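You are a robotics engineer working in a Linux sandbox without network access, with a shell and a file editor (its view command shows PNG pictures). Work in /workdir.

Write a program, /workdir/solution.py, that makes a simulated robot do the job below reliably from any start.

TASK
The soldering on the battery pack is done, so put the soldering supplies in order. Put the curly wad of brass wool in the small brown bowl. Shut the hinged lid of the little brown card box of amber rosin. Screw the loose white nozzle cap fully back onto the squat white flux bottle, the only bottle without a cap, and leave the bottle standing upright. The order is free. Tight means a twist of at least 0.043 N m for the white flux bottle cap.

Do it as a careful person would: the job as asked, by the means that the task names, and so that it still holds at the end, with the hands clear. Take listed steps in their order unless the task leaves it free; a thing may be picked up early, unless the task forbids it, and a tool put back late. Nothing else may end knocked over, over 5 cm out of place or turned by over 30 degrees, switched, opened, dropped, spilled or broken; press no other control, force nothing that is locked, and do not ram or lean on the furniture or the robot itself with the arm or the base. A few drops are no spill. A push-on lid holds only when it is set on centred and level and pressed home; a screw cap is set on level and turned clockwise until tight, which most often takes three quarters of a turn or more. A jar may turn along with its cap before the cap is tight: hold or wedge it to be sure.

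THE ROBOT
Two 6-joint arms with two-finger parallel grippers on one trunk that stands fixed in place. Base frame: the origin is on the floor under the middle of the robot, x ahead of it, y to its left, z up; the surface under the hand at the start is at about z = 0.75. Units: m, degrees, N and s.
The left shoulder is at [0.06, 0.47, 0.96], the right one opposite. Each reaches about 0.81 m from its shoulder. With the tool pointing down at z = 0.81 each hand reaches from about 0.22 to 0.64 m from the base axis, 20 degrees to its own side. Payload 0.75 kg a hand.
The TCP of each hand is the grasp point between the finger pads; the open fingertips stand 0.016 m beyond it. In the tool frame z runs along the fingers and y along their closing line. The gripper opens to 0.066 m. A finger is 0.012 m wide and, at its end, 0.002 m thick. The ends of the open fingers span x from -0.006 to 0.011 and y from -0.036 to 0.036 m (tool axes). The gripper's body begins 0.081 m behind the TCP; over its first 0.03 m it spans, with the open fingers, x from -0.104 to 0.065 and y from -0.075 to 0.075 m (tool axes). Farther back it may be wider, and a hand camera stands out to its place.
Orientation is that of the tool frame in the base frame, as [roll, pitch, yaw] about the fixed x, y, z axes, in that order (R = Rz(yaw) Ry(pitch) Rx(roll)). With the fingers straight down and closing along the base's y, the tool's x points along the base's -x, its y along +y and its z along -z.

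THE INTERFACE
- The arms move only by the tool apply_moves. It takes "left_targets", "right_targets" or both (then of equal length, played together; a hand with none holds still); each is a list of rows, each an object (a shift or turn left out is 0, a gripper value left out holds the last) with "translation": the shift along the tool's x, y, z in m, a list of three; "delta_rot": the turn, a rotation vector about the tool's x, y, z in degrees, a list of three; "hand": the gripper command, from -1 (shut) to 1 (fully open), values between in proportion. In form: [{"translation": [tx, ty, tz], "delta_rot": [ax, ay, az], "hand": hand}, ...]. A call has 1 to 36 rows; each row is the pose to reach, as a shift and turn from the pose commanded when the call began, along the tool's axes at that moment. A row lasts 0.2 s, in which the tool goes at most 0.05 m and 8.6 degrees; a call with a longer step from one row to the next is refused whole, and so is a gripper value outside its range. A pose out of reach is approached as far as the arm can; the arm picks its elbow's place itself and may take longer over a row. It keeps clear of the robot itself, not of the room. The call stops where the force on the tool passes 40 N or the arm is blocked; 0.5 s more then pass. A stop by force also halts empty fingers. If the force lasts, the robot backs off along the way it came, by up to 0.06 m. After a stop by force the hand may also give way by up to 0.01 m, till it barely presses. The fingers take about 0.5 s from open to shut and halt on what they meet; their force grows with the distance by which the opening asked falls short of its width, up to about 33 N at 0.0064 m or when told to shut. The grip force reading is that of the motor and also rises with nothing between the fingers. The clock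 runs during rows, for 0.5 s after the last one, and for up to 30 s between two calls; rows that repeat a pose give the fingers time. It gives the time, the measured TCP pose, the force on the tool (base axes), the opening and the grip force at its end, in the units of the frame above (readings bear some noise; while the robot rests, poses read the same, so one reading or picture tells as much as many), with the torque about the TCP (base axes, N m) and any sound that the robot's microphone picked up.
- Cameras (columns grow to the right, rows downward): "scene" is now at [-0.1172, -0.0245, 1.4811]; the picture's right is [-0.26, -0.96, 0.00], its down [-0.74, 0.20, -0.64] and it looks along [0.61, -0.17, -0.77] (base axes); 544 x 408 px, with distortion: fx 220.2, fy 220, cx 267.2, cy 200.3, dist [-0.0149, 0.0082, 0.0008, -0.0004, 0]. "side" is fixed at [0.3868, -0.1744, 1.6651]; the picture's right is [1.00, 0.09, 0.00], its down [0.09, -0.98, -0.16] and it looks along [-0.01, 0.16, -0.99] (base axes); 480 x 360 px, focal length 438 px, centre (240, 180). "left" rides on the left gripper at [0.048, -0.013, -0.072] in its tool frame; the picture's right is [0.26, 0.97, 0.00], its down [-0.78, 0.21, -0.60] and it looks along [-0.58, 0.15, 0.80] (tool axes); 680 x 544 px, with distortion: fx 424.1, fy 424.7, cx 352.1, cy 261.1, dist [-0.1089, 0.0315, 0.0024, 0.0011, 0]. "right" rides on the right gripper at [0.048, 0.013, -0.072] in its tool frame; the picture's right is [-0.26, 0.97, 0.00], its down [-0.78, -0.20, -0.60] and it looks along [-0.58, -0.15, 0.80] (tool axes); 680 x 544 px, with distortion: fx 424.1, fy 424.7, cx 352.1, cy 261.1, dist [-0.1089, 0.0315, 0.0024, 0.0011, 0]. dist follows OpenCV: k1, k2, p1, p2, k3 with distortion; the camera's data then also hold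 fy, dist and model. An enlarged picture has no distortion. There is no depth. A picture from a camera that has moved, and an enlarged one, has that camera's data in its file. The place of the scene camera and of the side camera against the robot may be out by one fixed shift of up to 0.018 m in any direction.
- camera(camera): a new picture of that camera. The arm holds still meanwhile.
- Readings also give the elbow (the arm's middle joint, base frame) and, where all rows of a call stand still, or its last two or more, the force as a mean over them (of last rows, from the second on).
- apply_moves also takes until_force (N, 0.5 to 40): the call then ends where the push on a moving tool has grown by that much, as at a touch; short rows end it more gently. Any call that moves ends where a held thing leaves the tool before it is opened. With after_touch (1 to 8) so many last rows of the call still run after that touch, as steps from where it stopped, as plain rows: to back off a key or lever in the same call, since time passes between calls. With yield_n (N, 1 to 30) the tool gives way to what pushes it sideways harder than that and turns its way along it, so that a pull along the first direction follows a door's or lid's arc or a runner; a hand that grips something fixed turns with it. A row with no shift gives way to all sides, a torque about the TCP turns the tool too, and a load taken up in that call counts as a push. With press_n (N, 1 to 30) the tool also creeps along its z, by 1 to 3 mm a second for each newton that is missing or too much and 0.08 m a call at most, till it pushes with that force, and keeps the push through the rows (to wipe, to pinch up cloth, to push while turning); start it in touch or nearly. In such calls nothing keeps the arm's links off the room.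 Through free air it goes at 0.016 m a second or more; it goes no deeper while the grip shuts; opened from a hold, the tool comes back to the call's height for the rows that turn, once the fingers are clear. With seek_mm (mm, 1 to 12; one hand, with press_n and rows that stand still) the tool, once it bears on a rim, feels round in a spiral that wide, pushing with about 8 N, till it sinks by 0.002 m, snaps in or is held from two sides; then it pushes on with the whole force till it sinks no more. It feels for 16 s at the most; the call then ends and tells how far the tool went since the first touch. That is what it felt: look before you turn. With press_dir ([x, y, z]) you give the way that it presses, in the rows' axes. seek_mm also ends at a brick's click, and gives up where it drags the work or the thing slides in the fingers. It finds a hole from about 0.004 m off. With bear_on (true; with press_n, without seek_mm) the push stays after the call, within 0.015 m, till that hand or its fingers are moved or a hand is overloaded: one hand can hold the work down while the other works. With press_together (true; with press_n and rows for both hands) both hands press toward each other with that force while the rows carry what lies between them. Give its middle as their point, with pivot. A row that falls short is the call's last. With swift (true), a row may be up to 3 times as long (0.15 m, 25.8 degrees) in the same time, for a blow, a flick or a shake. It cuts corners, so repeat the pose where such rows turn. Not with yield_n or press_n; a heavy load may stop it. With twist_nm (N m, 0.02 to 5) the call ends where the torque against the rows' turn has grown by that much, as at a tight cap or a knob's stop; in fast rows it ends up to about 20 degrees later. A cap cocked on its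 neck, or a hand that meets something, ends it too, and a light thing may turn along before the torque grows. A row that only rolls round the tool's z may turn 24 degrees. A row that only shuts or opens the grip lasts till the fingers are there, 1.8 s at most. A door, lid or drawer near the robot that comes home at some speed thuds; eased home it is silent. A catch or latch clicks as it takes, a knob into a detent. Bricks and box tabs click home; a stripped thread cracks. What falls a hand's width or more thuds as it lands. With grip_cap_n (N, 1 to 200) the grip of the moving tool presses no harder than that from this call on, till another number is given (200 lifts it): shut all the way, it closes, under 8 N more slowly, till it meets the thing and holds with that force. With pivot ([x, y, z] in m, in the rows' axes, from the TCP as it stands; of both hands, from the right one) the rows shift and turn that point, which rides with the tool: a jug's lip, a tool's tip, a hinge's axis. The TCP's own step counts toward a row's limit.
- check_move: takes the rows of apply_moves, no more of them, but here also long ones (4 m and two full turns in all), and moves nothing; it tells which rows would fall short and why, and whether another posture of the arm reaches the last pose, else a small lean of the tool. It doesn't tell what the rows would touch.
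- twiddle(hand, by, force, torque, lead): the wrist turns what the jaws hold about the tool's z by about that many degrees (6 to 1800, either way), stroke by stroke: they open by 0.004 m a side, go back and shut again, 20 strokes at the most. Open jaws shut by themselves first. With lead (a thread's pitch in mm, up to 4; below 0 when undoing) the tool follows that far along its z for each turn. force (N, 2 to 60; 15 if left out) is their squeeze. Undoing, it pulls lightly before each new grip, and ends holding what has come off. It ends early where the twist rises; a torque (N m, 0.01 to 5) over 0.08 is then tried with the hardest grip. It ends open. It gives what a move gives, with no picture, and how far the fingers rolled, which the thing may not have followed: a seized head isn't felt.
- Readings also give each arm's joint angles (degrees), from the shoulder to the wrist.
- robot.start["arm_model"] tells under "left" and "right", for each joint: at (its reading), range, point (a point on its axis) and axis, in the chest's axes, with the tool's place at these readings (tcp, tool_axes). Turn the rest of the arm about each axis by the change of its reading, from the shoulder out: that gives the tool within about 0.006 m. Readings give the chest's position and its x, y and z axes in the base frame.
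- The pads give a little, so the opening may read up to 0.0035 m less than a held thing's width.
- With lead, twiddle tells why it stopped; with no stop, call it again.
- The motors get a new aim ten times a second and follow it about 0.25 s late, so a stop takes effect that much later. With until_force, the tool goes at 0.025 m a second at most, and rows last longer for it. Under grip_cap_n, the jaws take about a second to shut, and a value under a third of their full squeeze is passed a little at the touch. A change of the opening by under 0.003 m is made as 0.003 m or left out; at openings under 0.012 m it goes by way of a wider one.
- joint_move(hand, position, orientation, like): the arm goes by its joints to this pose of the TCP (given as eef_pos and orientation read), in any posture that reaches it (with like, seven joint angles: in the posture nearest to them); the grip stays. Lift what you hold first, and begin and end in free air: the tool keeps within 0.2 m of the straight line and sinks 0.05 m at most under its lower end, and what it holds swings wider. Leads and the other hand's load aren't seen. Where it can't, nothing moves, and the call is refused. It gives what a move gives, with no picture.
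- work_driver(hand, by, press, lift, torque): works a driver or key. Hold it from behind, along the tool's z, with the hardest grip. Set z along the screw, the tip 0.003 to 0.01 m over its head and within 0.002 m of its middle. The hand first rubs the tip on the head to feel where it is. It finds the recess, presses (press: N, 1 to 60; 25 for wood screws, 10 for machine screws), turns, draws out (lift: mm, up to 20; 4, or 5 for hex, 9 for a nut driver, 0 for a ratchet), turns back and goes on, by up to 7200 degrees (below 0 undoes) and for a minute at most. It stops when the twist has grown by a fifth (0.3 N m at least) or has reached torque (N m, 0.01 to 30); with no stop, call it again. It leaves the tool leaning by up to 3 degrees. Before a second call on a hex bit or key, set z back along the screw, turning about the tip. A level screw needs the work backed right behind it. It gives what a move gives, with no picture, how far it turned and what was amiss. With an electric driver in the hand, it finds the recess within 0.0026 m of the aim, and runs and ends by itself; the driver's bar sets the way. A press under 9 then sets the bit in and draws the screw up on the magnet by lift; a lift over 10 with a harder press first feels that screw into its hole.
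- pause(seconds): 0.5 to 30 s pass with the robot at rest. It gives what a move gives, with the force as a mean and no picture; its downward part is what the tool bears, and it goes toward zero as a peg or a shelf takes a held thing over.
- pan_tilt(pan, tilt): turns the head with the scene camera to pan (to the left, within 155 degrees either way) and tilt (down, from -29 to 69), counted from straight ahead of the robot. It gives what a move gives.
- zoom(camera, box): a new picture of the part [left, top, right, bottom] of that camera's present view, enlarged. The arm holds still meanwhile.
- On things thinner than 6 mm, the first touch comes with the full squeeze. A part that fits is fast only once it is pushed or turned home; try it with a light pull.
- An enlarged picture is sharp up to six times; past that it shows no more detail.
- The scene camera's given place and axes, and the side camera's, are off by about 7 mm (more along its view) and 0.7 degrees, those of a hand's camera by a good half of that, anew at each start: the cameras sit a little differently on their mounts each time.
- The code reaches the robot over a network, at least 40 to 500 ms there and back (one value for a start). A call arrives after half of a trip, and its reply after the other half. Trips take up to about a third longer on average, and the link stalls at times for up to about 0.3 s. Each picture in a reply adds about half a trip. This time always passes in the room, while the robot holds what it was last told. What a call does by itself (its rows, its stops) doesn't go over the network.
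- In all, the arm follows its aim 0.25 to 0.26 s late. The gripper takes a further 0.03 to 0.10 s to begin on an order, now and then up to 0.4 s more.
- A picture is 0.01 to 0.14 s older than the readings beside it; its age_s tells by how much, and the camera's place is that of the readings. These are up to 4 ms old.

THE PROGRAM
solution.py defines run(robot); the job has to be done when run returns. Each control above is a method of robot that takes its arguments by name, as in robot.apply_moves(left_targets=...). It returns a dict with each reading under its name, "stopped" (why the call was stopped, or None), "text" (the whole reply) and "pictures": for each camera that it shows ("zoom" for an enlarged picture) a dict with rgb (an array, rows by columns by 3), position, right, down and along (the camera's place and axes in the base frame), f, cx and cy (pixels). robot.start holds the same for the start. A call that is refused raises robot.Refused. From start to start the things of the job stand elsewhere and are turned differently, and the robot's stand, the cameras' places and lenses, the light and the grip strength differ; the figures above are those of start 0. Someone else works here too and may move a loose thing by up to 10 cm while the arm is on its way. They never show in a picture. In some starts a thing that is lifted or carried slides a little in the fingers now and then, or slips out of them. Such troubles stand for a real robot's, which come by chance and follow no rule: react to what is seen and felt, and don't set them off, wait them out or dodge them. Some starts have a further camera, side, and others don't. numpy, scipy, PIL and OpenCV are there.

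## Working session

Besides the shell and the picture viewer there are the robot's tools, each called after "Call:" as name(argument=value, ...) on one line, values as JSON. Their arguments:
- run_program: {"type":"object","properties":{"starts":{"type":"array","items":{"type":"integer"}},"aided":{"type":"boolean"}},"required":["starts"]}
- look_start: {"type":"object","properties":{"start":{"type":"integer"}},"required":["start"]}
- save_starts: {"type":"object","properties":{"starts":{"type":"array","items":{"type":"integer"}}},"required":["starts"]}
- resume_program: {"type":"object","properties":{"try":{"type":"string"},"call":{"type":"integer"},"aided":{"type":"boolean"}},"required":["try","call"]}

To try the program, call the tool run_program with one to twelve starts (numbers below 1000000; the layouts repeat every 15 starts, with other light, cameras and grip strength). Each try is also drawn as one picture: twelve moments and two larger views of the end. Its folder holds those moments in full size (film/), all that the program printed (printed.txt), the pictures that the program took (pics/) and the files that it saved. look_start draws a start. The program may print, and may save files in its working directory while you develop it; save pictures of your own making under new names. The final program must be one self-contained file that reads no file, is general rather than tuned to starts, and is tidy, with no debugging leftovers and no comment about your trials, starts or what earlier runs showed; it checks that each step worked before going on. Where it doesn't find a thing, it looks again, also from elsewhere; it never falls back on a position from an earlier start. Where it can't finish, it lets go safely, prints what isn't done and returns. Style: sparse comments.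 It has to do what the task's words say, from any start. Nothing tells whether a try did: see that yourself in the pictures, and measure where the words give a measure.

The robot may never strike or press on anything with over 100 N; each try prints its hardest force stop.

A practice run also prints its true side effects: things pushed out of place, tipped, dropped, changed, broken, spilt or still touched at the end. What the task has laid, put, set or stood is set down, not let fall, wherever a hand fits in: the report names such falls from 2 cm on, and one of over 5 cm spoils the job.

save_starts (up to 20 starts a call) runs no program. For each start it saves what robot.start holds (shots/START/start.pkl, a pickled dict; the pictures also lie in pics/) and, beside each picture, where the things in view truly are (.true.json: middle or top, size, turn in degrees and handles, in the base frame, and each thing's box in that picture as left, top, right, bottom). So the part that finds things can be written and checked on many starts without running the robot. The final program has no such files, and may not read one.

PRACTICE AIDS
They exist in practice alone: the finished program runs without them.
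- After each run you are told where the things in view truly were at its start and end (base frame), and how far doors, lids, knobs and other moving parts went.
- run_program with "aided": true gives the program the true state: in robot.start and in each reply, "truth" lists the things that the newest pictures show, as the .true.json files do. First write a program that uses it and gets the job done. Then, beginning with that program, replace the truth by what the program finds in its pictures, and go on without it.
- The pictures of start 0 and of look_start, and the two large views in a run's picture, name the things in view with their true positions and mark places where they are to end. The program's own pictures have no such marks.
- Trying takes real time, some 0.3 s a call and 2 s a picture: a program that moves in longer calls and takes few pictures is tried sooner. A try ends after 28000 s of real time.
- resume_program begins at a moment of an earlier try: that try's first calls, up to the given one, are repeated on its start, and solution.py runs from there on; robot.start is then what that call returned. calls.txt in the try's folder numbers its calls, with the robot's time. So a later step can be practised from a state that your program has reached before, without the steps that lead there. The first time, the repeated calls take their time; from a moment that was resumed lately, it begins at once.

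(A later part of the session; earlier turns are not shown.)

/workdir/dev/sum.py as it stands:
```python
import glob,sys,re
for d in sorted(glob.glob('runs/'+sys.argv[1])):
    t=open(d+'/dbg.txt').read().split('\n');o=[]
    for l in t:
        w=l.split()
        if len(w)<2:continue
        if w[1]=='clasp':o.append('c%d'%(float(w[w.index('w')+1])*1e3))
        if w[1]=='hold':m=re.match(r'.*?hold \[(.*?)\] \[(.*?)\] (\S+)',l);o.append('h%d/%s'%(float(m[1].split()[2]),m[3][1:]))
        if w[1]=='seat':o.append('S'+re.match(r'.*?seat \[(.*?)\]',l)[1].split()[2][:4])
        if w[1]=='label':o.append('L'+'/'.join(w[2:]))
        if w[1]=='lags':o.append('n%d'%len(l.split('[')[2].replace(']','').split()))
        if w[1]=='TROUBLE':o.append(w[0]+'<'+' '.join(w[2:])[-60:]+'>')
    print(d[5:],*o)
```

```bash
cd /workdir && cat dev/final.py && python3 dev/final.py && wc solution.py && cat solution.py | head -520
```

```text
import glob,re
s=''.join(open(f).read() for f in sorted(glob.glob('src/*.py')))
s=''.join(l for l in s.splitlines(True) if not re.match(r'\s*(dbg|st|ss|save)\(',l))
s=re.sub(r'\n{4,}','\n\n\n',s)
assert not re.search(r'\b(dbg|st|ss|save|T)\(',s)
open('solution.py','w').write(s);compile(s,'solution.py','exec');print(len(s.splitlines()),'lines; longest',max(map(len,s.splitlines())))
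1287 lines; longest 125
 1287  7851 58905 solution.py
"""Tidy the soldering supplies: wool into the bowl, rosin box shut, flux bottle capped."""
from contextlib import suppress
from dataclasses import dataclass
from itertools import product

import cv2
import numpy as np
from scipy.spatial.transform import Rotation

MM = 1e-3
DEG = np.pi / 180
TABLE = 0.75
X, Y, Z = np.eye(3)
JAW = 0.066
TIP = 0.016
TIGHT = 0.043

# Turned bodies as (radius, height) profiles.
BOTTLE = np.array([(21, 0), (24.6, 3.5), (24.7, 45.4), (19.4, 53.8), (8.1, 57.3), (8.1, 70)]) * MM
CAP = np.array([(10.62, 0), (10.62, 12.8), (4.8, 12.8), (1.55, 35.8)]) * MM
NECK, SEATED, HOME = 0.07, 0.063, 0.059  # heights of the cap's rim on the bottle
DIP = 21.5 * DEG  # the slope of a fallen cap that rests on its nozzle
# Half the rosin box across and along its hinge, and its height.
BOX = np.array([13.6, 23.4, 14.3]) * MM
# The wool from above as a chain of discs (x, y, radius), along and across its length.
WOOL = np.array([(-37.5, 0.5, 4.5), (-33.5, -6, 7.5), (-21, -3, 7), (-10, 4, 9.5), (4.5, 6.5, 11.5),
                 (18.5, 1, 12.5), (24.5, -8, 10.5)]) * MM


class Trouble(Exception):
    """A step did not work out."""


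def unit(v):
    v = np.asarray(v, float)
    return v / np.maximum(np.linalg.norm(v, axis=-1, keepdims=True), 1e-12)


def norm(v):
    return np.linalg.norm(v, axis=-1)


def turn(v):
    return cv2.Rodrigues(np.asarray(v, float))[0]


def turn_of(R):
    return Rotation.from_matrix(R).as_rotvec()


def angle(a, b):
    return np.arccos(np.clip(unit(a) @ unit(b), -1, 1))


def align(a, b):
    """The least rotation that takes direction a to b."""
    return turn(unit(np.cross(a, b) + 1e-9 * Y) * angle(a, b))


def heading(a):
    return np.array([np.cos(a), np.sin(a), 0.0])


def level(p, z=0.0):
    return np.array([p[0], p[1], z])


def sample(img, uv):
    return cv2.remap(img, uv.astype(np.float32), None, cv2.INTER_LINEAR, borderMode=cv2.BORDER_REPLICATE)


def blur(img, sigma):
    return cv2.GaussianBlur(img, (0, 0), sigma)


def grid(half, step):
    k = np.arange(-round(half / step), round(half / step) + 1) * step
    return np.stack(np.meshgrid(k, k, [0]), -1)[:, :, 0]


def capped(rim):
    return np.vstack([BOTTLE[:-1], (BOTTLE[-1, 0], rim), CAP + (0, rim)])


class View:
    """A picture with its camera; R holds the camera's right, down and along as columns."""

    def __init__(self, pic):
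        self.rgb = blur(pic["rgb"].astype(np.float32), 0.7)
        self.white = self.rgb.min(2)
        self.clear = np.ones(self.white.shape, np.uint8)
        self.p = np.array(pic["position"], float)
        self.R = Rotation.from_matrix(np.array([pic["right"], pic["down"], pic["along"]]).T).as_matrix()
        self.K = np.array([[pic["f"], 0, pic["cx"]], [0, pic.get("fy", pic["f"]), pic["cy"]], [0, 0, 1.0]])
        self.dist = np.array(pic.get("dist", np.zeros(5)), float)

    def project(self, P):
        q = (np.asarray(P) - self.p) @ self.R
        z = np.maximum(q[..., 2], 1e-4)
        x, y = q[..., 0] / z, q[..., 1] / z
        k1, k2, p1, p2 = self.dist[:4]
        r2 = np.minimum(x * x + y * y, 2)
        g = 1 + k1 * r2 + k2 * r2 * r2 + np.clip(2 * p1 * y + 2 * p2 * x, -0.02, 0.02)
        return np.stack([(x * g + p2 * r2) * self.K[0, 0] + self.K[0, 2],
                         (y * g + p1 * r2) * self.K[1, 1] + self.K[1, 2]], -1)

    def rays(self, uv):
        uv = np.asarray(uv, float).reshape(-1, 1, 2)
        n = cv2.undistortPointsIter(uv, self.K, self.dist, None, None, (3, 20, 1e-8))[:, 0]
        return unit(np.c_[n, np.ones(len(n))]) @ self.R.T

    def on_plane(self, uv, z):
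        d = self.rays(uv)
        return self.p + d * ((z - self.p[2]) / np.minimum(d[:, 2:], -1e-3))

    def pixel(self, P):
        """The size of one pixel at P."""
        return norm(P - self.p) / self.K[0, 0]

    def pick(self, img, uv):
        h, w = self.white.shape
        return img[np.clip(uv[..., 1] + 0.5, 0, h - 1).astype(int), np.clip(uv[..., 0] + 0.5, 0, w - 1).astype(int)]

    def from_above(self, centre, radius, z):
        """The plane at height z in 1 mm cells: their places, colours and whether they are seen."""
        P = grid(radius, MM) + level(centre, z)
        uv = self.project(P)
        return P, sample(self.rgb, uv), self.sees(uv)

    def cover(self, P):
        """The pixels behind the convex hull of some points."""
        hull = cv2.convexHull(np.round(self.project(P)).astype(np.int32))
        return cv2.fillConvexPoly(np.zeros_like(self.clear), hull, 1)

    def hide(self, P):
        self.clear &= 1 - cv2.dilate(self.cover(P), np.ones((7, 7), np.uint8))

    def sees(self, uv):
        h, w = self.white.shape
        return (uv > 2).all(-1) & (uv < (w - 3, h - 3)).all(-1) & (self.pick(self.clear, uv) > 0)


def misses(profile, eye, rays):
    """Which rays from the eye pass a turned body by, in the body's frame."""
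    slope = rays[:, :2] / np.where(abs(rays[:, 2:]) < 1e-6, 1e-6, rays[:, 2:])
    free = np.ones(len(rays), bool)
    for (r0, z0), (r1, z1) in zip(profile, profile[1:]):
        if z1 > z0:
            a, b, dr = eye[:2] + slope * (z0 - eye[2]), slope * (z1 - z0), r1 - r0
            nearest = np.clip((r0 * dr - (a * b).sum(1)) / np.maximum((b * b).sum(1) - dr * dr, 1e-14), 0, 1)
            free &= (norm(a) > r0) & (norm(a + b) > r1) & (norm(a + b * nearest[:, None]) > r0 + dr * nearest)
    return free


def outline(profile, p, R, eye, step):
    """Points and outward normals of a turned body's silhouette."""
    e = (eye - p) @ R
    facing = np.arctan2(e[1], e[0])
    P, T = [], []
    for r, z in profile:
        a = facing + np.linspace(0, 2 * np.pi, max(8, int(2 * np.pi * r / step)), endpoint=False)
        P.append(np.c_[r * np.cos(a), r * np.sin(a), z + 0 * a])
        T.append(np.c_[-np.sin(a), np.cos(a), 0 * a])
    for (r0, z0), (r1, z1) in zip(profile, profile[1:]):
        k = (r0 + (r1 - r0) * (e[2] - z0) / max(z1 - z0, 1e-9)) / max(norm(e[:2]), 1e-9)
        if abs(k) < 1:
            for a in (facing + np.arccos(k), facing - np.arccos(k)):
                A, B = r0 * heading(a) + z0 * Z, r1 * heading(a) + z1 * Z
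                n = max(1, int(norm(np.cross(B - A, unit(A - e))) / step))
                P.append(A + (np.arange(n)[:, None] + 0.5) / n * (B - A))
                T.append(np.tile(B - A, (n, 1)))
    P = np.vstack(P)
    N = unit(np.cross(np.vstack(T), P - e))
    ahead, behind = misses(profile, e, P + 5e-5 * N - e), misses(profile, e, P - 5e-5 * N - e)
    N[behind] *= -1
    return P[ahead ^ behind] @ R.T + p, N[ahead ^ behind] @ R.T


def find_edges(view, img, P, N, reach, contrast, either):
    """How many pixels out along N the image steps down (or either way), and where it does so clearly."""
    uv = view.project(P)
    n = unit(view.project(P + 1e-4 * N) - uv)
    s = np.arange(-reach - 3, reach + 3.01, 0.5)
    line = uv[:, None] + s[:, None] * n[:, None]
    val, seen = sample(img, line), view.sees(line)
    drop = np.atleast_3d(val[:, :-4] - val[:, 4:])
    drop = (abs(drop) if either else drop).max(2) * seen[:, :-4] * seen[:, 4:]
    s, i, near = s[2:-2], np.arange(len(P)), np.arange(-3, 4)
    k = np.argmax((drop * np.exp(-0.5 * (s / reach) ** 2))[:, 3:-3], 1) + 3
    peak = drop[i, k]
    w = np.maximum(drop[i[:, None], k[:, None] + near] - 0.4 * peak[:, None], 0) + 1e-9
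    return s[k] + 0.5 * (w @ near) / w.sum(1), peak > contrast


@dataclass
class Fit:
    p: np.ndarray
    R: np.ndarray
    support: float = 0.0
    shown: float = 0.0
    cov: np.ndarray = None

    @property
    def axis(self):
        return self.R[:, 2]

    @property
    def score(self):
        return self.support * min(1, self.shown / 0.5)


def fit_edges(model, p0, R0, sigma, reach, axes=np.eye(3), either=0, contrast=9):
    """Fit a pose so that the edges which model(p, R) lists lie on those of the pictures.

    sigma is the expected error of the first guess: shifts along, then turns about, the given axes.
    Edges are bright inside; once the search is no wider than either, dark ones count as well.
    """
    S = np.kron(np.eye(2), axes) / np.asarray(sigma)
    prior = S @ S.T
    p, R = np.array(p0, float), R0
    for r in np.round(np.r_[np.geomspace(reach, 2.5, 6), 2.5]):
        J, off, found, seen = [], [], [], []
        for view, img, P, N in model(p, R):
            o, ok = find_edges(view, img, P, N, r, contrast, r <= either)
            uv = view.project(P)
            gain = norm(view.project(P + 1e-4 * N) - uv) / 1e-4
            J.append(np.c_[N, np.cross(P - p, N)] * gain[:, None])
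            off.append(o)
            found.append(ok)
            seen.append(view.sees(uv))
        J, off, found, seen = map(np.concatenate, (J, off, found, seen))
        x, d = np.r_[p - p0, turn_of(R @ R0.T)], np.zeros(6)
        for spread in (r / 2, r / 3, r / 4, r / 5):
            w = found / (1 + ((off - J @ d) / spread) ** 2) / (r / 3) ** 2
            info = J.T @ (J * w[:, None]) + prior
            d = np.linalg.solve(info, J.T @ (w * off) - prior @ x)
        p, R = p + d[:3], turn(d[3:]) @ R
    good = found & seen & (abs(off - J @ d) < 0.8)
    return Fit(p, R, good.sum() / max(seen.sum(), 1), seen.mean(), np.linalg.inv(info))


def fit_body(view, profile, p, R, sigma, reach=8, axes=np.eye(3), either=3):
    step = max(0.5 * MM, 2 * view.pixel(p))
    return fit_edges(lambda a, B: [(view, view.white, *outline(profile, a, B, view.p, step))],
                     p, R, sigma, reach, axes, either)


class Arm:
    """One arm, steered in joint space to make up for its friction and its joints' offsets."""

    # A joint rests while its aim is within DRAG of its angle plus SAG; it lands within SCATTER.
    SAG = np.array([0, -1.65, -0.4, 0, -0.1, 0]) * DEG
    DRAG = np.array([0.17, 1.27, 0.58, 0.2, 0.33, 0.2]) * DEG
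    STIFFNESS = np.array([40, 178, 170, 50, 25, 10])
    SCATTER = np.array([0.05, 0.15, 0.2, 0.15, 0.2, 0.15]) * DEG

    def __init__(self, robot, side):
        self.robot, self.side = robot, side
        start = robot.start
        model = start["arm_model"][side]
        self.used = [i for i, a in enumerate(model["axis"]) if any(a)]
        self.zero = np.radians(model["at"])[self.used]
        self.limits = np.radians(model["range"])[self.used]
        self.points = np.array(model["point"])[self.used] + start["chest position"]
        self.axes = unit(np.array(model["axis"])[self.used])
        self.shoulder = self.points[1]
        self.home = self.read_pose(start)
        self.offset = np.zeros(7)  # six joints, then the height of the stand
        self.mount = None
        self.read(start)
        shift = np.c_[self.forward(self.q)[2][:3], np.zeros(3)] / (4 * MM)
        self.doubt = np.linalg.inv(np.diag(np.r_[np.r_[2, 1.5, 2, 4, 3, 4] * DEG, 3 * MM] ** -2) + shift.T @ shift)
        self.aim = self.q.copy()
        self.adrift = True
        self.taught = False

    def read_pose(self, reply):
        return (np.array(reply[self.side + "_eef_pos"]),
                Rotation.from_euler("xyz", reply[self.side + "_orientation"], degrees=True).as_matrix())

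    def read(self, reply):
        self.reply = reply
        self.width = reply[self.side + "_grip_width"]
        q = np.radians(reply[self.side + "_joint angles"])[self.used]
        p, R = self.read_pose(reply)
        a, B, J = self.forward(q)
        w = np.r_[[5.0] * 3, [1.0] * 3]
        J, e = J * w[:, None], np.r_[p - a, turn_of(R @ B.T)] * w
        self.q = q + np.linalg.solve(J.T @ J + 0.01 * np.eye(6), J.T @ e)

    def forward(self, q):
        R, t, axes, points = np.eye(3), np.zeros(3), [], []
        for a, c, d in zip(self.axes, self.points, q - self.zero):
            axes.append(R @ a)
            points.append(R @ c + t)
            R = R @ turn(a * d)
            t = points[-1] - R @ c
        p = R @ self.home[0] + t
        return p, R @ self.home[1], np.vstack([np.cross(axes, p - np.array(points)).T, np.array(axes).T])

    def pose(self, q=None):
        p, R, _ = self.forward((self.q if q is None else q) + self.offset[:6])
        return p + self.offset[6] * Z, R

    def solve(self, p, R, q=None):
        """The joint readings at which the tool truly has this pose, or None."""
        q = (self.q if q is None else q) + self.offset[:6]
        for _ in range(25):
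            a, B, J = self.forward(q)
            e = np.r_[p - self.offset[6] * Z - a, turn_of(R @ B.T)]
            if abs(e).max() < 2e-5:
                return q - self.offset[:6]
            d = np.linalg.solve(J.T @ J + 1e-5 * np.eye(6), J.T @ e)
            q = q + d / max(1, abs(d).max() / 0.4)
        return None

    def posture(self, p, R):
        """Like solve, but from afar: elbow up, wrist bent forward."""
        u = self.outward(p - 0.2 * R[:, 2])
        q = np.r_[np.arctan2(u[1], u[0]), np.radians([35, 80, 0, 50, 0])]
        B = self.pose(q)[1]
        q[5] = turn_of(B.T @ align(R[:, 2], B[:, 2]) @ R)[2]
        q = self.solve(p, R, q)
        if q is not None and q[4] + self.offset[4] < 0:
            q = self.solve(p, R, q + (0, 0, 0, np.pi, -2 * (q[4] + self.offset[4]), np.pi))
        if q is None:
            raise Trouble("a pose is out of reach")
        return (q + np.pi) % (2 * np.pi) - np.pi

    def outward(self, p):
        return unit(level(p - self.shoulder))

    def facing(self, p, tilt=0, swing=0, roll=0):
        """Fingers down over p, leaning outward by tilt degrees, the camera on the near side at no roll."""
        u = turn(swing * DEG * Z) @ self.outward(p)
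        side = np.cross(Z, u)
        return turn(-tilt * DEG * side) @ np.column_stack([-u, side, -Z]) @ turn(roll * DEG * Z)

    def play(self, aims, width=None, **options):
        """Send joint aims as rows of tool poses."""
        steps, last = [], self.aim
        for q in aims:
            (a, A), (b, B) = self.forward(last)[:2], self.forward(q)[:2]
            n = int(max(norm(b - a) / 0.04, max(norm(turn_of(B @ A.T)), *abs(q - last)) / (8 * DEG))) + 1
            steps += [last + (q - last) * k / n for k in range(1, n + 1)]
            last = q
        for i in range(0, len(steps), 21):
            a, A, _ = self.forward(self.aim)
            rows = []
            for q in steps[i:i + 21]:
                b, B, _ = self.forward(q)
                rows.append({"translation": ((b - a) @ A).tolist(), "delta_rot": (turn_of(A.T @ B) / DEG).tolist()})
                if width is not None:
                    rows[-1]["hand"] = float(np.clip(2 * width / JAW - 1, -1, 1))
            reply = self.robot.apply_moves(**{self.side + "_targets": rows}, **options)
            self.read(reply)
            self.aim = q
            if reply["stopped"] or "out of reach" in reply["text"]:
                self.aim, self.adrift = self.q.copy(), True
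                return reply["stopped"] or "out of reach"
        return None

    def lead(self, step):
        return self.SAG + self.DRAG * np.tanh(step / (0.05 * DEG))

    def bearing(self, force):
        """The leads with which the tool presses down with that force."""
        return self.lead(np.eye(6)[1]) - self.forward(self.q)[2][2] * force / self.STIFFNESS

    def track(self, path, **options):
        """Follow a joint path, each aim leading its joint by what friction asks."""
        return self.play(path + self.lead(np.diff([self.q, *path], axis=0)), **options)

    def line(self, poses, step, q=None):
        q = self.q if q is None else q
        (a, A), path = self.pose(q), []
        for b, B in poses:
            spin = turn_of(B @ A.T)
            n = int(max(norm(b - a), norm(spin) * 0.15) / step) + 1
            for k in range(1, n + 1):
                q = self.solve(a + (b - a) * k / n, turn(spin * k / n) @ A, q)
                if q is None:
                    raise Trouble("the way is out of reach")
                path.append(q)
            a, A = b, B
        return path

    def move(self, *poses, step=0.015, **options):
        return self.track(self.line(poses, step), **options)

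    def settle(self, p, R, tolerance=1.0 * MM, tries=8):
        """Nudge as few joints as will do until the fingertips are where this pose has them."""
        weight = np.r_[1, 1, 0.4, np.r_[0.3, 0.3, 0.1] * MM / DEG]
        extra = np.zeros(6)
        for left in range(tries, -1, -1):
            a, A = self.pose()
            miss = np.r_[p + TIP * R[:, 2] - a - TIP * A[:, 2], turn_of(R @ A.T)] * weight
            if norm(miss) < tolerance or not left:
                return norm(miss)
            J = self.forward(self.q + self.offset[:6])[2]
            J[:3] += np.cross(J[3:].T, TIP * A[:, 2]).T
            J *= weight[:, None]
            options = []
            for used in list(product((0, 1), repeat=6))[1:]:
                step = np.linalg.lstsq(J * used, miss, rcond=None)[0]
                options.append((norm(miss - J @ step) ** 2 + 0.5 * ((J * used * self.SCATTER) ** 2).sum(), step))
            step = min(options, key=lambda o: o[0])[1]
            goal, moving = self.q + step, abs(step) > 1e-6
            self.play([goal + self.lead(step) + extra])
            extra += 0.4 * moving * np.clip(goal - self.q, -0.3 * DEG, 0.3 * DEG)

    def jump(self, q):
        """Go to a posture through free air; this also pins down the aim that rows count from."""
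        p, R, _ = self.forward(q)
        like = np.zeros(7)
        like[self.used] = q / DEG
        reply = self.robot.joint_move(hand=self.side, position=p.tolist(), like=like.tolist(),
                                      orientation=Rotation.from_matrix(R).as_euler("xyz", degrees=True).tolist())
        self.read(reply)
        self.adrift = bool(reply["stopped"])
        self.aim = self.q.copy() if self.adrift else q

    def grip(self, width, force=200):
        self.play([self.q + self.SAG])
        return self.play([self.aim], width=width, grip_cap_n=force)

    def look(self):
        view = View(self.robot.camera(camera=self.side)["pictures"][self.side])
        if self.mount:
            view.p, view.R = self.mount
            for hull in finger_hulls(self.width):
                view.hide(hull)
            self.place(view)
        return view

    def place(self, view):
        p, R = self.pose()
        view.p, view.R = p + R @ self.mount[0], R @ self.mount[1]

    def find_mount(self):
        """Find where the camera sits on the hand from the fingers' outline at two openings."""
        shots = []
        for width in (0.036, JAW):
            self.grip(width)
            view = self.look()
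            shots.append((view, self.width))
        p, R = self.read_pose(self.reply)
        eye, axes = (view.p - p) @ R, R.T @ view.R
        for view, _ in shots:
            view.p, view.R = eye, axes

        def model(a, B):
            return [(v, -v.white, *finger_edges(w, a, B, eye)) for v, w in shots]

        fit = fit_edges(model, np.zeros(3), np.eye(3), [5 * MM] * 3 + [0.1 * DEG] * 3, 60)
        fit = fit_edges(model, fit.p, fit.R, [5 * MM] * 3 + [0.5 * DEG] * 3, 12)
        if fit.score > 0.7:
            self.mount = ((eye - fit.p) @ fit.R, fit.R.T @ axes)
        return fit

    def learn(self, fit):
        """Correct the joint offsets so that a thing standing on the table comes out upright on it."""
        p, _, J = self.forward(self.q + self.offset[:6])
        H = np.c_[np.vstack([J[2] + np.cross(J[3:].T, fit.p - p)[:, 2], J[3], J[4]]), X]
        miss = np.r_[TABLE - fit.p[2], np.cross(fit.axis, Z)[:2]]
        noise = fit.cov[2:5, 2:5] + np.diag([0.6 * MM, 0.2 * DEG, 0.2 * DEG]) ** 2
        self.doubt += np.diag(np.r_[0, 0.03, 0.05, 0.1, 0.1, 0.1, 0.02] * DEG) ** 2
        gain = self.doubt @ H.T @ np.linalg.inv(H @ self.doubt @ H.T + noise)
        self.offset += gain @ miss
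        self.doubt -= gain @ H @ self.doubt
        self.taught = True


def finger_edges(width, p, R, eye):
    """Points and outward normals on the straight edges that outline both fingers."""
    edges = [((-2.2, 0.2, 14.2), (-18.7, 4.8, -30.8), -X, 30),
             ((0.1, 0, 16), (6.6, 0, 16), -Y, 8),
             ((8.5, 2.6, 14.7), (12.9, 12.3, -7.4), X + Z, 30)]
    P, N = [], []
    for flip in ((1, 1, 1), (1, -1, 1)):
        for a, b, out, count in edges:
            a, b = (R @ ((np.array(c) * MM + width / 2 * Y) * flip) + p for c in (a, b))
            n = unit(np.cross(b - a, a - eye))
            P.append(np.linspace(a, b, count))
            N.append(np.tile(n * np.sign(n @ R @ (out * flip)), (count, 1)))
    return np.vstack(P), np.vstack(N)


def hand_points(width):
    """Points over the outside of the fingers, then over the camera and the gripper's body."""
    edges = [((-2, 0, 16), (-20, 5, -34)), ((8, 0, 16), (19, 5, -34)), ((-2, 2.2, 16), (-18, 24, -34)),
             ((8, 2.2, 16), (19, 24, -34)), ((3, 2.2, 16), (0, 24, -34)), ((-18, 39, -35), (20, 39, -35))]
    finger = np.vstack([np.linspace(a, b, 8) for a, b in edges]) * MM + width / 2 * Y
    body = [*product((30, 48, 65), (-5, 13, 31), (-58,)), *product((-20, 20), range(-75, 76, 25), (-81,)),
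            *product(range(-114, -30, 20), (-26, 0, 26), (-90,))]
    return np.vstack([finger, finger * (1, -1, 1)]), np.array(body) * MM


def finger_hulls(width):
    blade = [(-1.7, 0, 16), (8.4, 0, 16), (8.4, 2.2, 16), (-24.4, 6.2, -46), (18.6, 24, -34), (-18.4, 24, -34),
             (-32.4, 8.5, -68), (23.6, 8, -50), (1.6, 24, -60)]
    root = [(x, y, z) for x in (-18.4, 20.1) for y, z in ((20, -30), (32, -31), (39, -37), (40, -50), (20, -55))]
    return [(np.array(part) * MM + width / 2 * Y) * flip for part in (blade, root)
            for flip in ((1, 1, 1), (1, -1, 1))]


def spot_body(view, profile, centre, radius, R):
    """The likeliest place for a turned body in each cell near centre, with its contrast."""
    size = profile[:, 0].max()
    step, cell = size / 4, 0.04
    fine, found = grid(cell / 2, step).reshape(-1, 3), []
    for c in centre + grid(radius, cell).reshape(-1, 3):
        if norm(c - centre) > radius + cell / 2 or not view.sees(view.project(c + fine + size * Z)).any():
            continue
        P, N = outline(profile, c, R, view.p, size / 3.5)
        inner, outer = (view.project(P + side * 0.7 * step * N + fine[:, None]) for side in (-1, 1))
        a, b = view.pick(view.white, inner), view.pick(view.white, outer)
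        seen = view.sees(inner) & view.sees(outer)
        step_down = np.clip((a - b) / (0.4 * a + 15), -0.5, 1) * np.clip((a - 50) / 50, 0, 1)
        score = (step_down * seen).sum(1) / np.maximum(seen.sum(1), 0.6 * len(P) + 1)
```

```bash
cd /workdir && python3 dev/sum.py '030*' | cut -c1-260 | head -120
```

```text
030_start147 c22 L0.94/2.75 c47 h46/.92 c20 h19/.98 c20 h20/.98 S65.0 c20 c20 n38
030_start148 c22 L0.91/2.73 c47 h46/.89 c20 h22/.99 c20 h21/. S63.4 c20 n25
030_start149 c22 L0.98/2.5 c47 h48/.83 c20 h23/.99 c20 h20/.95 S63.6 c20 n30
030_start150 c22 L0.9/2.68 c48 h42/.89 c20 h18/.98 c20 h17/.97 S63.6 c20 n33
030_start151 c21 L0.89/2.74 c47 h58/.91 c20 h19/. c20 h19/.96 S63.6 c20 n25
030_start152 c22 L0.89/2.59 c47 h44/.89 c20 h18/.97 c20 h18/.97 S63.4 c20 n26
030_start153 c22 L0.83/2.67 c47 h42/.9 c20 h19/. c20 h20/.95 S69.1 h20/.92 S63.0 c20 n23
030_start154 c22 L0.94/2.63 c48 h44/.84 c20 h19/.96 c20 h19/.95 S63.2 c20 n31
030_start155 c22 L0.94/2.59 c47 h44/.89 c20 h18/.99 c20 h19/.97 S63.6 c20 n26
030_start156 c22 L0.94/2.65 c47 [95]<ng left the tool; the commanded pose is now the measured one> c20 h18/.99 c20 h22/.91 S63.3 c20 n24
030_start157 c21 L1./2.07 c47 h52/.93 c20 h23/.98 c20 h23/.99 S63.8 c20 n28
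030_start158 c22 L0.9/2.63 c48 h43/.83 c20 h22/. c20 h18/.93 S63.1 c20 n25
```

```bash
cd /workdir && sed -n 520,900p solution.py
```

```text
        score = (step_down * seen).sum(1) / np.maximum(seen.sum(1), 0.6 * len(P) + 1)
        found.append((score.max(), c + fine[score.argmax()]))
    return found


def rest_height(profile, axis):
    """How high the middle of its foot is when a turned body with this axis touches the bench."""
    return (profile @ (norm(axis[:2]), -axis[2])).max()


def find_body(view, profile, centre, radius, axes, sigma, least=0.7):
    """The best fit near centre of a turned body whose axis is near one of those given."""
    places = []
    for axis in axes:
        c, R = level(centre, TABLE + rest_height(profile, axis)), align(Z, axis)
        places += [(score, p, R) for score, p in spot_body(view, profile, c, radius, R) if score > 0.25]
    fits = [fit_body(view, profile, p, R, sigma, np.clip(profile[1, 0] / 3 / view.pixel(p), 4, 25))
            for _, p, R in sorted(places, key=lambda f: -f[0])[:4 + len(axes) // 2]]
    return max((f for f in fits if f.score > least), key=lambda f: f.score, default=None)


def find_standing(view, profile, centre, radius, loose):
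    sigma = np.r_[0.02, 0.02, loose * MM, loose * 0.6 * DEG, loose * 0.6 * DEG, 0.01]
    return find_body(view, profile, centre, radius, [Z], sigma)


def find_fallen_cap(view, centre, radius, axis=None, least=0.9):
    """The cap on its side, level or resting on its nozzle; with its axis known, a weaker match will do."""
    sigma = [0.02, 0.02, 2 * MM, 0.05, 0.05, 0.3]
    if axis is not None:
        return find_body(view, CAP, centre, radius, [axis], sigma)
    axes = [unit(heading(a * DEG) - np.tan(dip) * Z) for dip, a in product((0, DIP), range(0, 360, 24))]
    return find_body(view, CAP, centre, radius, axes, sigma, least)


def lid_point(opening, along, clear=0.0):
    """A point at a distance from the hinge and clear of the lid's outer face, in the box's frame."""
    c, s = np.cos(opening), np.sin(opening)
    return np.array([BOX[0] - along * c + clear * s, 0, BOX[2] + along * s + clear * c])


def patches(mask, trim):
    count, labels = cv2.connectedComponents(cv2.morphologyEx(
        mask.astype(np.uint8), cv2.MORPH_OPEN, cv2.getStructuringElement(cv2.MORPH_ELLIPSE, (trim, trim))))
    return [labels == k for k in range(1, count)]


def tint(view, p):
    """For each pixel, how much redder it is than the bench around p."""
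    r, g, _ = cv2.split(view.rgb + 1)
    return r / g / np.median(view.pick(r / g, view.project(p + grid(0.07, 0.005))))


def lid_shown(view, box):
    """The card-brown area that shows where the raised lid of the box would be."""
    def cover(*section):
        return view.cover(np.array([a + side * BOX[1] * Y for a in section for side in (-1, 1)]) @ box.R.T + box.p)

    lid = cover(lid_point(0, 0), lid_point(115 * DEG, 2 * BOX[0]))
    body = cover(*((BOX + 2 * MM) * (x, 0, z) for x in (-1, 1) for z in (0, 1)))
    return (tint(view, box.p)[lid & view.clear > body] > 1.04).sum() * view.pixel(box.p) ** 2


def find_open_box(view, centre, radius):
    """An amber rectangle of the rosin's size with a lid along one side, which becomes its +x side."""
    P, rgb, seen = view.from_above(centre, radius + 0.03, TABLE + BOX[2] - MM)
    r, g, b = cv2.split(blur(rgb, 1))
    amber = (r - b > 70) & (g > 0.45 * r) & (g < r) | (r > 0.95 * view.rgb[..., 0].max()) & (r - b > 25)
    found = []
    for patch in patches(amber & seen & (r > 0.8 * cv2.dilate(r * amber, np.ones((21, 21)))), 9):
        middle, sides, degrees = cv2.minAreaRect(P[patch][:, :2].astype(np.float32))
        if 0.016 < min(sides) < 0.031 and 0.033 < max(sides) < 0.052 and patch.sum() * MM ** 2 > 0.8 * np.prod(sides):
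            yaw = degrees + 90 * (sides[0] > sides[1])
            a, b = (Fit(level(middle, TABLE), turn((yaw + flip) * DEG * Z)) for flip in (0, 180))
            lead = lid_shown(view, a) - lid_shown(view, b)
            found += [(lead, a), (-lead, b)]
    lead, box = max(found, key=lambda f: f[0], default=(0, None))
    return box if lead > 170 * MM ** 2 else None


def label_shown(view, box):
    """Whether the white label on the outside of the lid covers the box."""
    top = view.project(box.p + (grid(0.7, 0.1) + Z) * BOX @ box.R.T)
    r, _, b = np.median(view.pick(view.rgb, top), (0, 1))
    bench = np.median(view.pick(view.white, view.project(box.p + grid(0.045, 0.003))))
    return b > 0.62 * r and min(r, b) > 1.6 * bench


def brassiness(rgb, seen):
    """How yellow each cell is, and how much it is both yellow and finely curled."""
    grey, soft = rgb.mean(2), blur(rgb, 1.5)
    curl = blur(np.minimum(abs(grey - cv2.medianBlur(grey, 5)) / (blur(grey, 3) + 10), 0.3), 2.5)
    yellow = (soft[..., 1] - soft[..., 2] - 0.5 * abs(soft[..., 0] - 1.1 * soft[..., 1])) / (soft.mean(2) + 10)
    yellow = (yellow - np.median(yellow[seen])) * seen
    return yellow, np.sqrt(curl * np.clip(yellow, 0, 0.17))


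def find_bowl(view, centre, radius):
    """The middle of a ring of the bowl's size that is red-brown within and not without."""
    P, rgb, seen = view.from_above(centre, radius + 0.06, TABLE + 0.027)
    if not seen.any():
        return None
    r, g, b = cv2.split(blur(rgb, 1))
    red = (r - g) / (r + g + 20)
    brown = np.clip((red - np.percentile(red[seen], 30)) / 0.1, 0, 1) * (red < 0.36) * (g - b < 1.1 * (r - g))
    seen &= (brown > 0.5) | (blur(brassiness(rgb, seen)[1], 2) < 0.09)
    distance = norm(grid(0.055, MM))
    shares = []
    for near, far in ((0.036, 0.045), (0.046, 0.055)):
        ring = (distance > near) & (distance < far)
        total, shown = (cv2.filter2D(a.astype(np.float32), -1, ring / ring.sum()) for a in (brown * seen, seen))
        shares.append(total / np.maximum(shown, 0.35 if radius < 0.05 else 0.6))
    score = (shares[0] - shares[1]) * (norm(P - level(centre, TABLE + 0.027)) < radius)
    return level(P.reshape(-1, 3)[score.argmax()], TABLE) if score.max() > 0.45 else None


def unlike_wool(P, patch):
    """How unevenly the patch's edge follows the outline of the wool, either side up."""
    middle, axes = P[patch][:, :2].mean(0), np.linalg.eigh(np.cov(P[patch][:, :2].T))[1][:, ::-1]
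    edge = (P[patch > cv2.erode(patch.astype(np.uint8), None)][:, None, :2] - middle) @ axes
    discs = np.linspace(WOOL[:-1], WOOL[1:], 5).reshape(-1, 3)
    return min((norm(edge * flip - discs[:, :2]) - discs[:, 2]).min(1).std() for flip in product((1, -1), repeat=2))


def find_wool(view, centre, radius, z):
    """The points that the wool covers."""
    P, rgb, seen = view.from_above(centre, radius + 0.045, z)
    if not seen.any():
        return None
    yellow, brass = brassiness(rgb, seen)
    masks = [brass > max(share * blur(brass, 5).max(), 0.03) for share in (0.62, 0.72, 0.82)]
    masks += [yellow > least for least in (0.08, 0.11, 0.14, 0.17, 0.2)]
    rim = cv2.dilate(1 - seen.astype(np.uint8), np.ones((5, 5)), borderValue=1) > 0
    best, points = 0.045, None
    for patch in (patch for mask in masks for patch in patches(mask, 7)):
        if 850 < patch.sum() < 2900 and (patch & rim).sum() < 25:
            score = np.percentile(brass[patch], 80) - 20 * unlike_wool(P, patch)
            if score > best:
                best, points = score, P[patch]
    return points


def free_room(view, centre, radius):
    """Places on the table, and how far each is from anything that lies there."""
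    P, rgb, seen = view.from_above(centre, radius, TABLE)
    plain = blur(np.log(cv2.medianBlur(rgb.astype(np.uint8), 7) + 15.0), 1.5)
    slope = np.hypot(*np.gradient(plain, axis=(0, 1))).max(2)
    return P, cv2.distanceTransform((seen & (slope < 0.06)).astype(np.uint8), cv2.DIST_L2, 5) * MM


PAD = np.array([1.0, 0, 12.5]) * MM  # where a thing is gripped, in the tool frame
NEAR = 0.555  # how far from the shoulder the tool can point straight down
STROKE = 160  # degrees of wrist roll to either side
ABOVE = (NECK + 0.012) * Z
# What the hand keeps off, as upright cylinders (radius, height).
BULK = {"bottle": [(0.025, 0.055), (0.009, 0.07)], "cap": [(0.011, 0.014), (0.004, 0.036)],
        "capped bottle": [(0.025, 0.055), (0.011, 0.098)], "fallen cap": [(0.036, 0.025)],
        "bowl": [(0.046, 0.027)], "wool": [(0.035, 0.017)], "box": [(0.033, 0.042)]}
# The height of the grip, the thing's width there and the opening before it.
GRIP = {"bottle": (0.034, 0.049, JAW), "cap": (0.007, 0.021, 0.04), "capped bottle": (HOME + 0.008, 0.021, 0.04),
        "fallen cap": (0.007, 0.021, 0.034), "wool": (0.007, 0.024, 0.044)}
PROFILE = {"bottle": BOTTLE, "cap": CAP, "capped bottle": capped(HOME), "fallen cap": CAP}
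BENCH = [np.array([x, y, TABLE]) for x in (0.5, 0.65, 0.35) for y in (-0.1, 0.05, -0.25)]


def short_of(value, bad, good):
    return max(0.0, (good - value) / (good - bad)) ** 2 + 20 * (value < bad)


class Job:
    def __init__(self, robot):
        self.robot = robot
        self.arm = Arm(robot, "right")
        self.at, self.axis = {}, {}
        self.curls = self.box = None
        self.held = self.hold = None
        self.lags = []

    def prepare(self):
        left, aside = Arm(self.robot, "left"), np.array([0.27, 0.27, 1.1])
        left.jump(left.posture(aside, left.facing(aside)))
        for waist in (8, 20, -4, 32):
            self.arm.jump(np.radians([waist, 40, 45, 0, 25, 0]))
            self.arm.find_mount()
            if self.arm.mount:
                break
        else:
            raise Trouble("the hand camera does not show the fingers")
        self.survey()
        for slant in (0, 60) if "bottle" in self.at else ():
            self.sight("bottle", self.watch(self.at["bottle"] + 0.03 * Z, 0.2, slant), 0.06)

    # Moving

    def gap(self, P, skip=()):
        gaps = [np.hypot(np.maximum(norm((P - p)[..., :2]) - r, 0), np.maximum(P[..., 2] - p[2] - h, 0)).min()
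                for name, p in self.at.items() if name not in (self.held, *skip) for r, h in BULK[name]]
        return min(gaps, default=1.0)

    def load(self):
        """Points around the held thing, in the tool frame."""
        if not self.held:
            return np.zeros((0, 3))
        ring = np.array([heading(a) for a in np.arange(24) * np.pi / 12]) * BULK[self.held][0][0]
        return self.hold.p + np.vstack([ring, ring / 2]) @ self.hold.R.T

    def strain(self, poses, width, skip=()):
        """How badly a chain of tool poses suits the arm and the things that stand about."""
        arm = self.arm
        if max(norm(p - 0.2 * R[:, 2] - arm.shoulder) for p, R in poses) > 0.6:
            return np.inf
        try:
            q = arm.posture(*poses[0])
            path = np.array([q, *arm.line(poses[1:], 0.02, q)])
        except Trouble:
            return np.inf
        poses = [arm.pose(q) for q in path]
        fingers, body, load = (np.vstack([P @ R.T + p for p, R in poses]) for P in (*hand_points(width), self.load()))
        return (3 * short_of(path[:, 2].min() / DEG, 42, 58) + short_of(path[:, 4].min() / DEG, 12, 28)
                + short_of(np.minimum(path - arm.limits[:, 0], arm.limits[:, 1] - path).min() / DEG, 2, 15)
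                + short_of(self.gap(np.vstack([fingers, body, load]), skip), 0.003, 0.02)
                + short_of(body[:, 2].min() - TABLE, 0.015, 0.05))

    def best(self, options, width, skip=()):
        """The poses of the easiest of some (cost, poses) options."""
        least, choice = 20.0, None
        for cost, poses in sorted(options, key=lambda o: o[0]):
            if cost < least:
                cost += self.strain(poses, width, skip)
                if cost < least:
                    least, choice = cost, poses
        if choice is None:
            raise Trouble("there is no free way")
        return choice

    def follow(self, path, **options):
        stop = self.arm.track(path, **options)
        if stop:
            raise Trouble("the arm stopped: " + stop)

    def go(self, *poses, step=0.015, **options):
        self.follow(self.arm.line(poses, step), **options)

    def raised(self, p, R):
        rise = max(0.0, TABLE + 0.12 - (np.vstack(hand_points(JAW)) @ R.T + p)[:, 2].min())
        return p + rise * (Z - 0.2 * self.arm.outward(p)), R

    def travel(self, p, R, width=None):
        """Go to a pose over the top of everything."""
        arm = self.arm
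        self.go(self.raised(*arm.pose()), step=0.02)
        if arm.adrift:
            a, A = arm.pose()
            arm.jump(arm.posture(*self.raised(a + 0.04 * Z - 0.02 * arm.outward(a), A)))
        q = arm.posture(*self.raised(p, R))
        across = np.linspace(arm.q, q, int(abs((q - arm.q) * (2, 2, 1.5, 1, 1, 1)).max() / (7 * DEG)) + 2)[1:]
        self.follow([*across, *arm.line([(p, R)], 0.02, q)], width=width)

    def withdraw(self, distance):
        a, A = self.arm.pose()
        self.go((a + distance * unit(Z - 2 * A[:, 2]), A), step=0.01)

    # Looking

    def viewing(self, c, R, distance):
        """The tool pose from which the camera sees c between the fingertips."""
        eye = self.arm.mount[0]
        return c - R @ (eye + unit(PAD - eye) * distance), R

    def watch(self, c, distance, slant=25):
        """Take a picture of c, from about slant degrees off the vertical."""
        arm, options = self.arm, []
        for tilt, (swing, roll), back in product(range(0, 60, 9), ((0, 0), (25, 165)), (0, 0.05, 0.1)):
            R = arm.facing(c, tilt, swing, roll)
            cost = abs(angle(R @ (arm.mount[0] - PAD), Z) / DEG - slant) / 40 + back * 5 + roll / 600
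            options.append((cost, [self.viewing(c, R, distance + back)]))
        self.travel(*self.best(options, JAW)[0], JAW)
        return arm.look()

    def sight_body(self, name, view, centre, radius):
        arm, profile = self.arm, PROFILE[name]
        fit = find_standing(view, profile, centre, radius, 2 if arm.taught else 6)
        if not fit or name == "cap" and radius > 0.05 and fit.score < 0.87 and find_fallen_cap(
                view, fit.p, 0.02, least=max(0.9, fit.score + 0.1)):
            return None
        arm.learn(fit_body(view, profile, fit.p, fit.R, [0.03] * 3 + [0.2, 0.2, 0.01], 5))
        seen = (fit.p - view.p) @ view.R
        arm.place(view)
        return level(fit_body(view, profile, level(view.p + view.R @ seen, TABLE), np.eye(3),
                              [0.02, 0.02, MM, 0.01, 0.01, 0.01], 8).p, TABLE)

    def over_bowl(self, p):
        return "bowl" in self.at and bool(norm(level(p - self.at["bowl"])) < 0.045)

    def sight_wool(self, view, centre, radius):
        for floor in (TABLE, TABLE + 0.011):
            curls = find_wool(view, centre, radius, floor + 0.008)
            if curls is None:
                return None
            p = level(cv2.minEnclosingCircle(curls[:, :2].astype(np.float32))[0], floor)
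            self.curls = curls - p
            if not self.over_bowl(p):
                break
        return p

    def sight(self, name, view, radius=0.03, centre=None):
        """Note where the picture shows a thing, if it does."""
        centre, p = self.at[name] if centre is None else centre, None
        if name == "bowl":
            p = find_bowl(view, centre, radius)
        elif name == "wool":
            p = self.sight_wool(view, centre, radius)
        elif name == "box":
            box = find_open_box(view, centre, radius)
            if box:
                p, self.box = box.p, box
        elif name == "fallen cap":
            fit = find_fallen_cap(view, centre, radius, self.axis[name] if radius < 0.05 else None)
            if fit:
                p, self.axis[name] = fit.p, fit.axis
        else:
            p = self.sight_body(name, view, centre, radius)
        if p is not None:
            self.at[name] = p
        return p is not None

    def search(self, *names):
        """Look for things where they were last seen, then all over the bench; forget those not found."""
        last = [(self.at[name], [name]) for name in names if name in self.at]
        missing = list(names)
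        for slant, (c, wanted) in [*product((25, 0), last), *product((25, 0), product(BENCH, [names]))]:
            if set(wanted) & set(missing):
                view = self.watch(c, 0.33, slant)
                missing = [name for name in missing if not self.sight(name, view, 0.22, c)]
        for name in missing:
            self.at.pop(name, None)

    def need(self, *names):
        for name in names:
            if name not in self.at:
                raise Trouble(f"the {name} is nowhere to be seen")

    def survey(self, *names):
        """Find these things anew, and with them the tall ones that could be in the way."""
        self.search(*(["capped bottle"] if "capped bottle" in self.at else ["cap", "bottle"]), *names)
        self.need(*names)

    def shifted(self, name, view):
        """How far a thing is from where it was; without bound if the arm had to go and look for it."""
        was = self.at[name]
        if self.sight(name, view) or self.sight(name, view, 0.13):
            return norm(self.at[name] - was)
        if self.held:
            raise Trouble(f"the {name} is not where it was")
        self.search(name)
        self.need(name)
        return np.inf

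    # Picking and placing

    def clasp(self, name, force, slack):
        arm, (_, size, width) = self.arm, GRIP[name]
        arm.grip(0, force)
        if abs(arm.width - size) > slack:
            arm.grip(width)
            return False
        a, A = arm.pose()
        self.held, self.hold = name, Fit((self.at[name] - a) @ A, A.T @ align(Z, self.axis.get(name, Z)))
        return True

    def take(self, name, stances):
        """Grip the bottle or the cap in the easiest of some (cost, tilt, swing, roll) stances."""
        arm, (height, _, width) = self.arm, GRIP[name]
        back = PROFILE[name][-1, 1] - height + 0.02

        def grasp(R, behind=0.0, above=0.0):
            return self.at[name] + height * self.axis.get(name, Z) - R @ (PAD + behind * Z) + above * Z, R

        self.need(name)
        for _ in range(6):
            options = []
```

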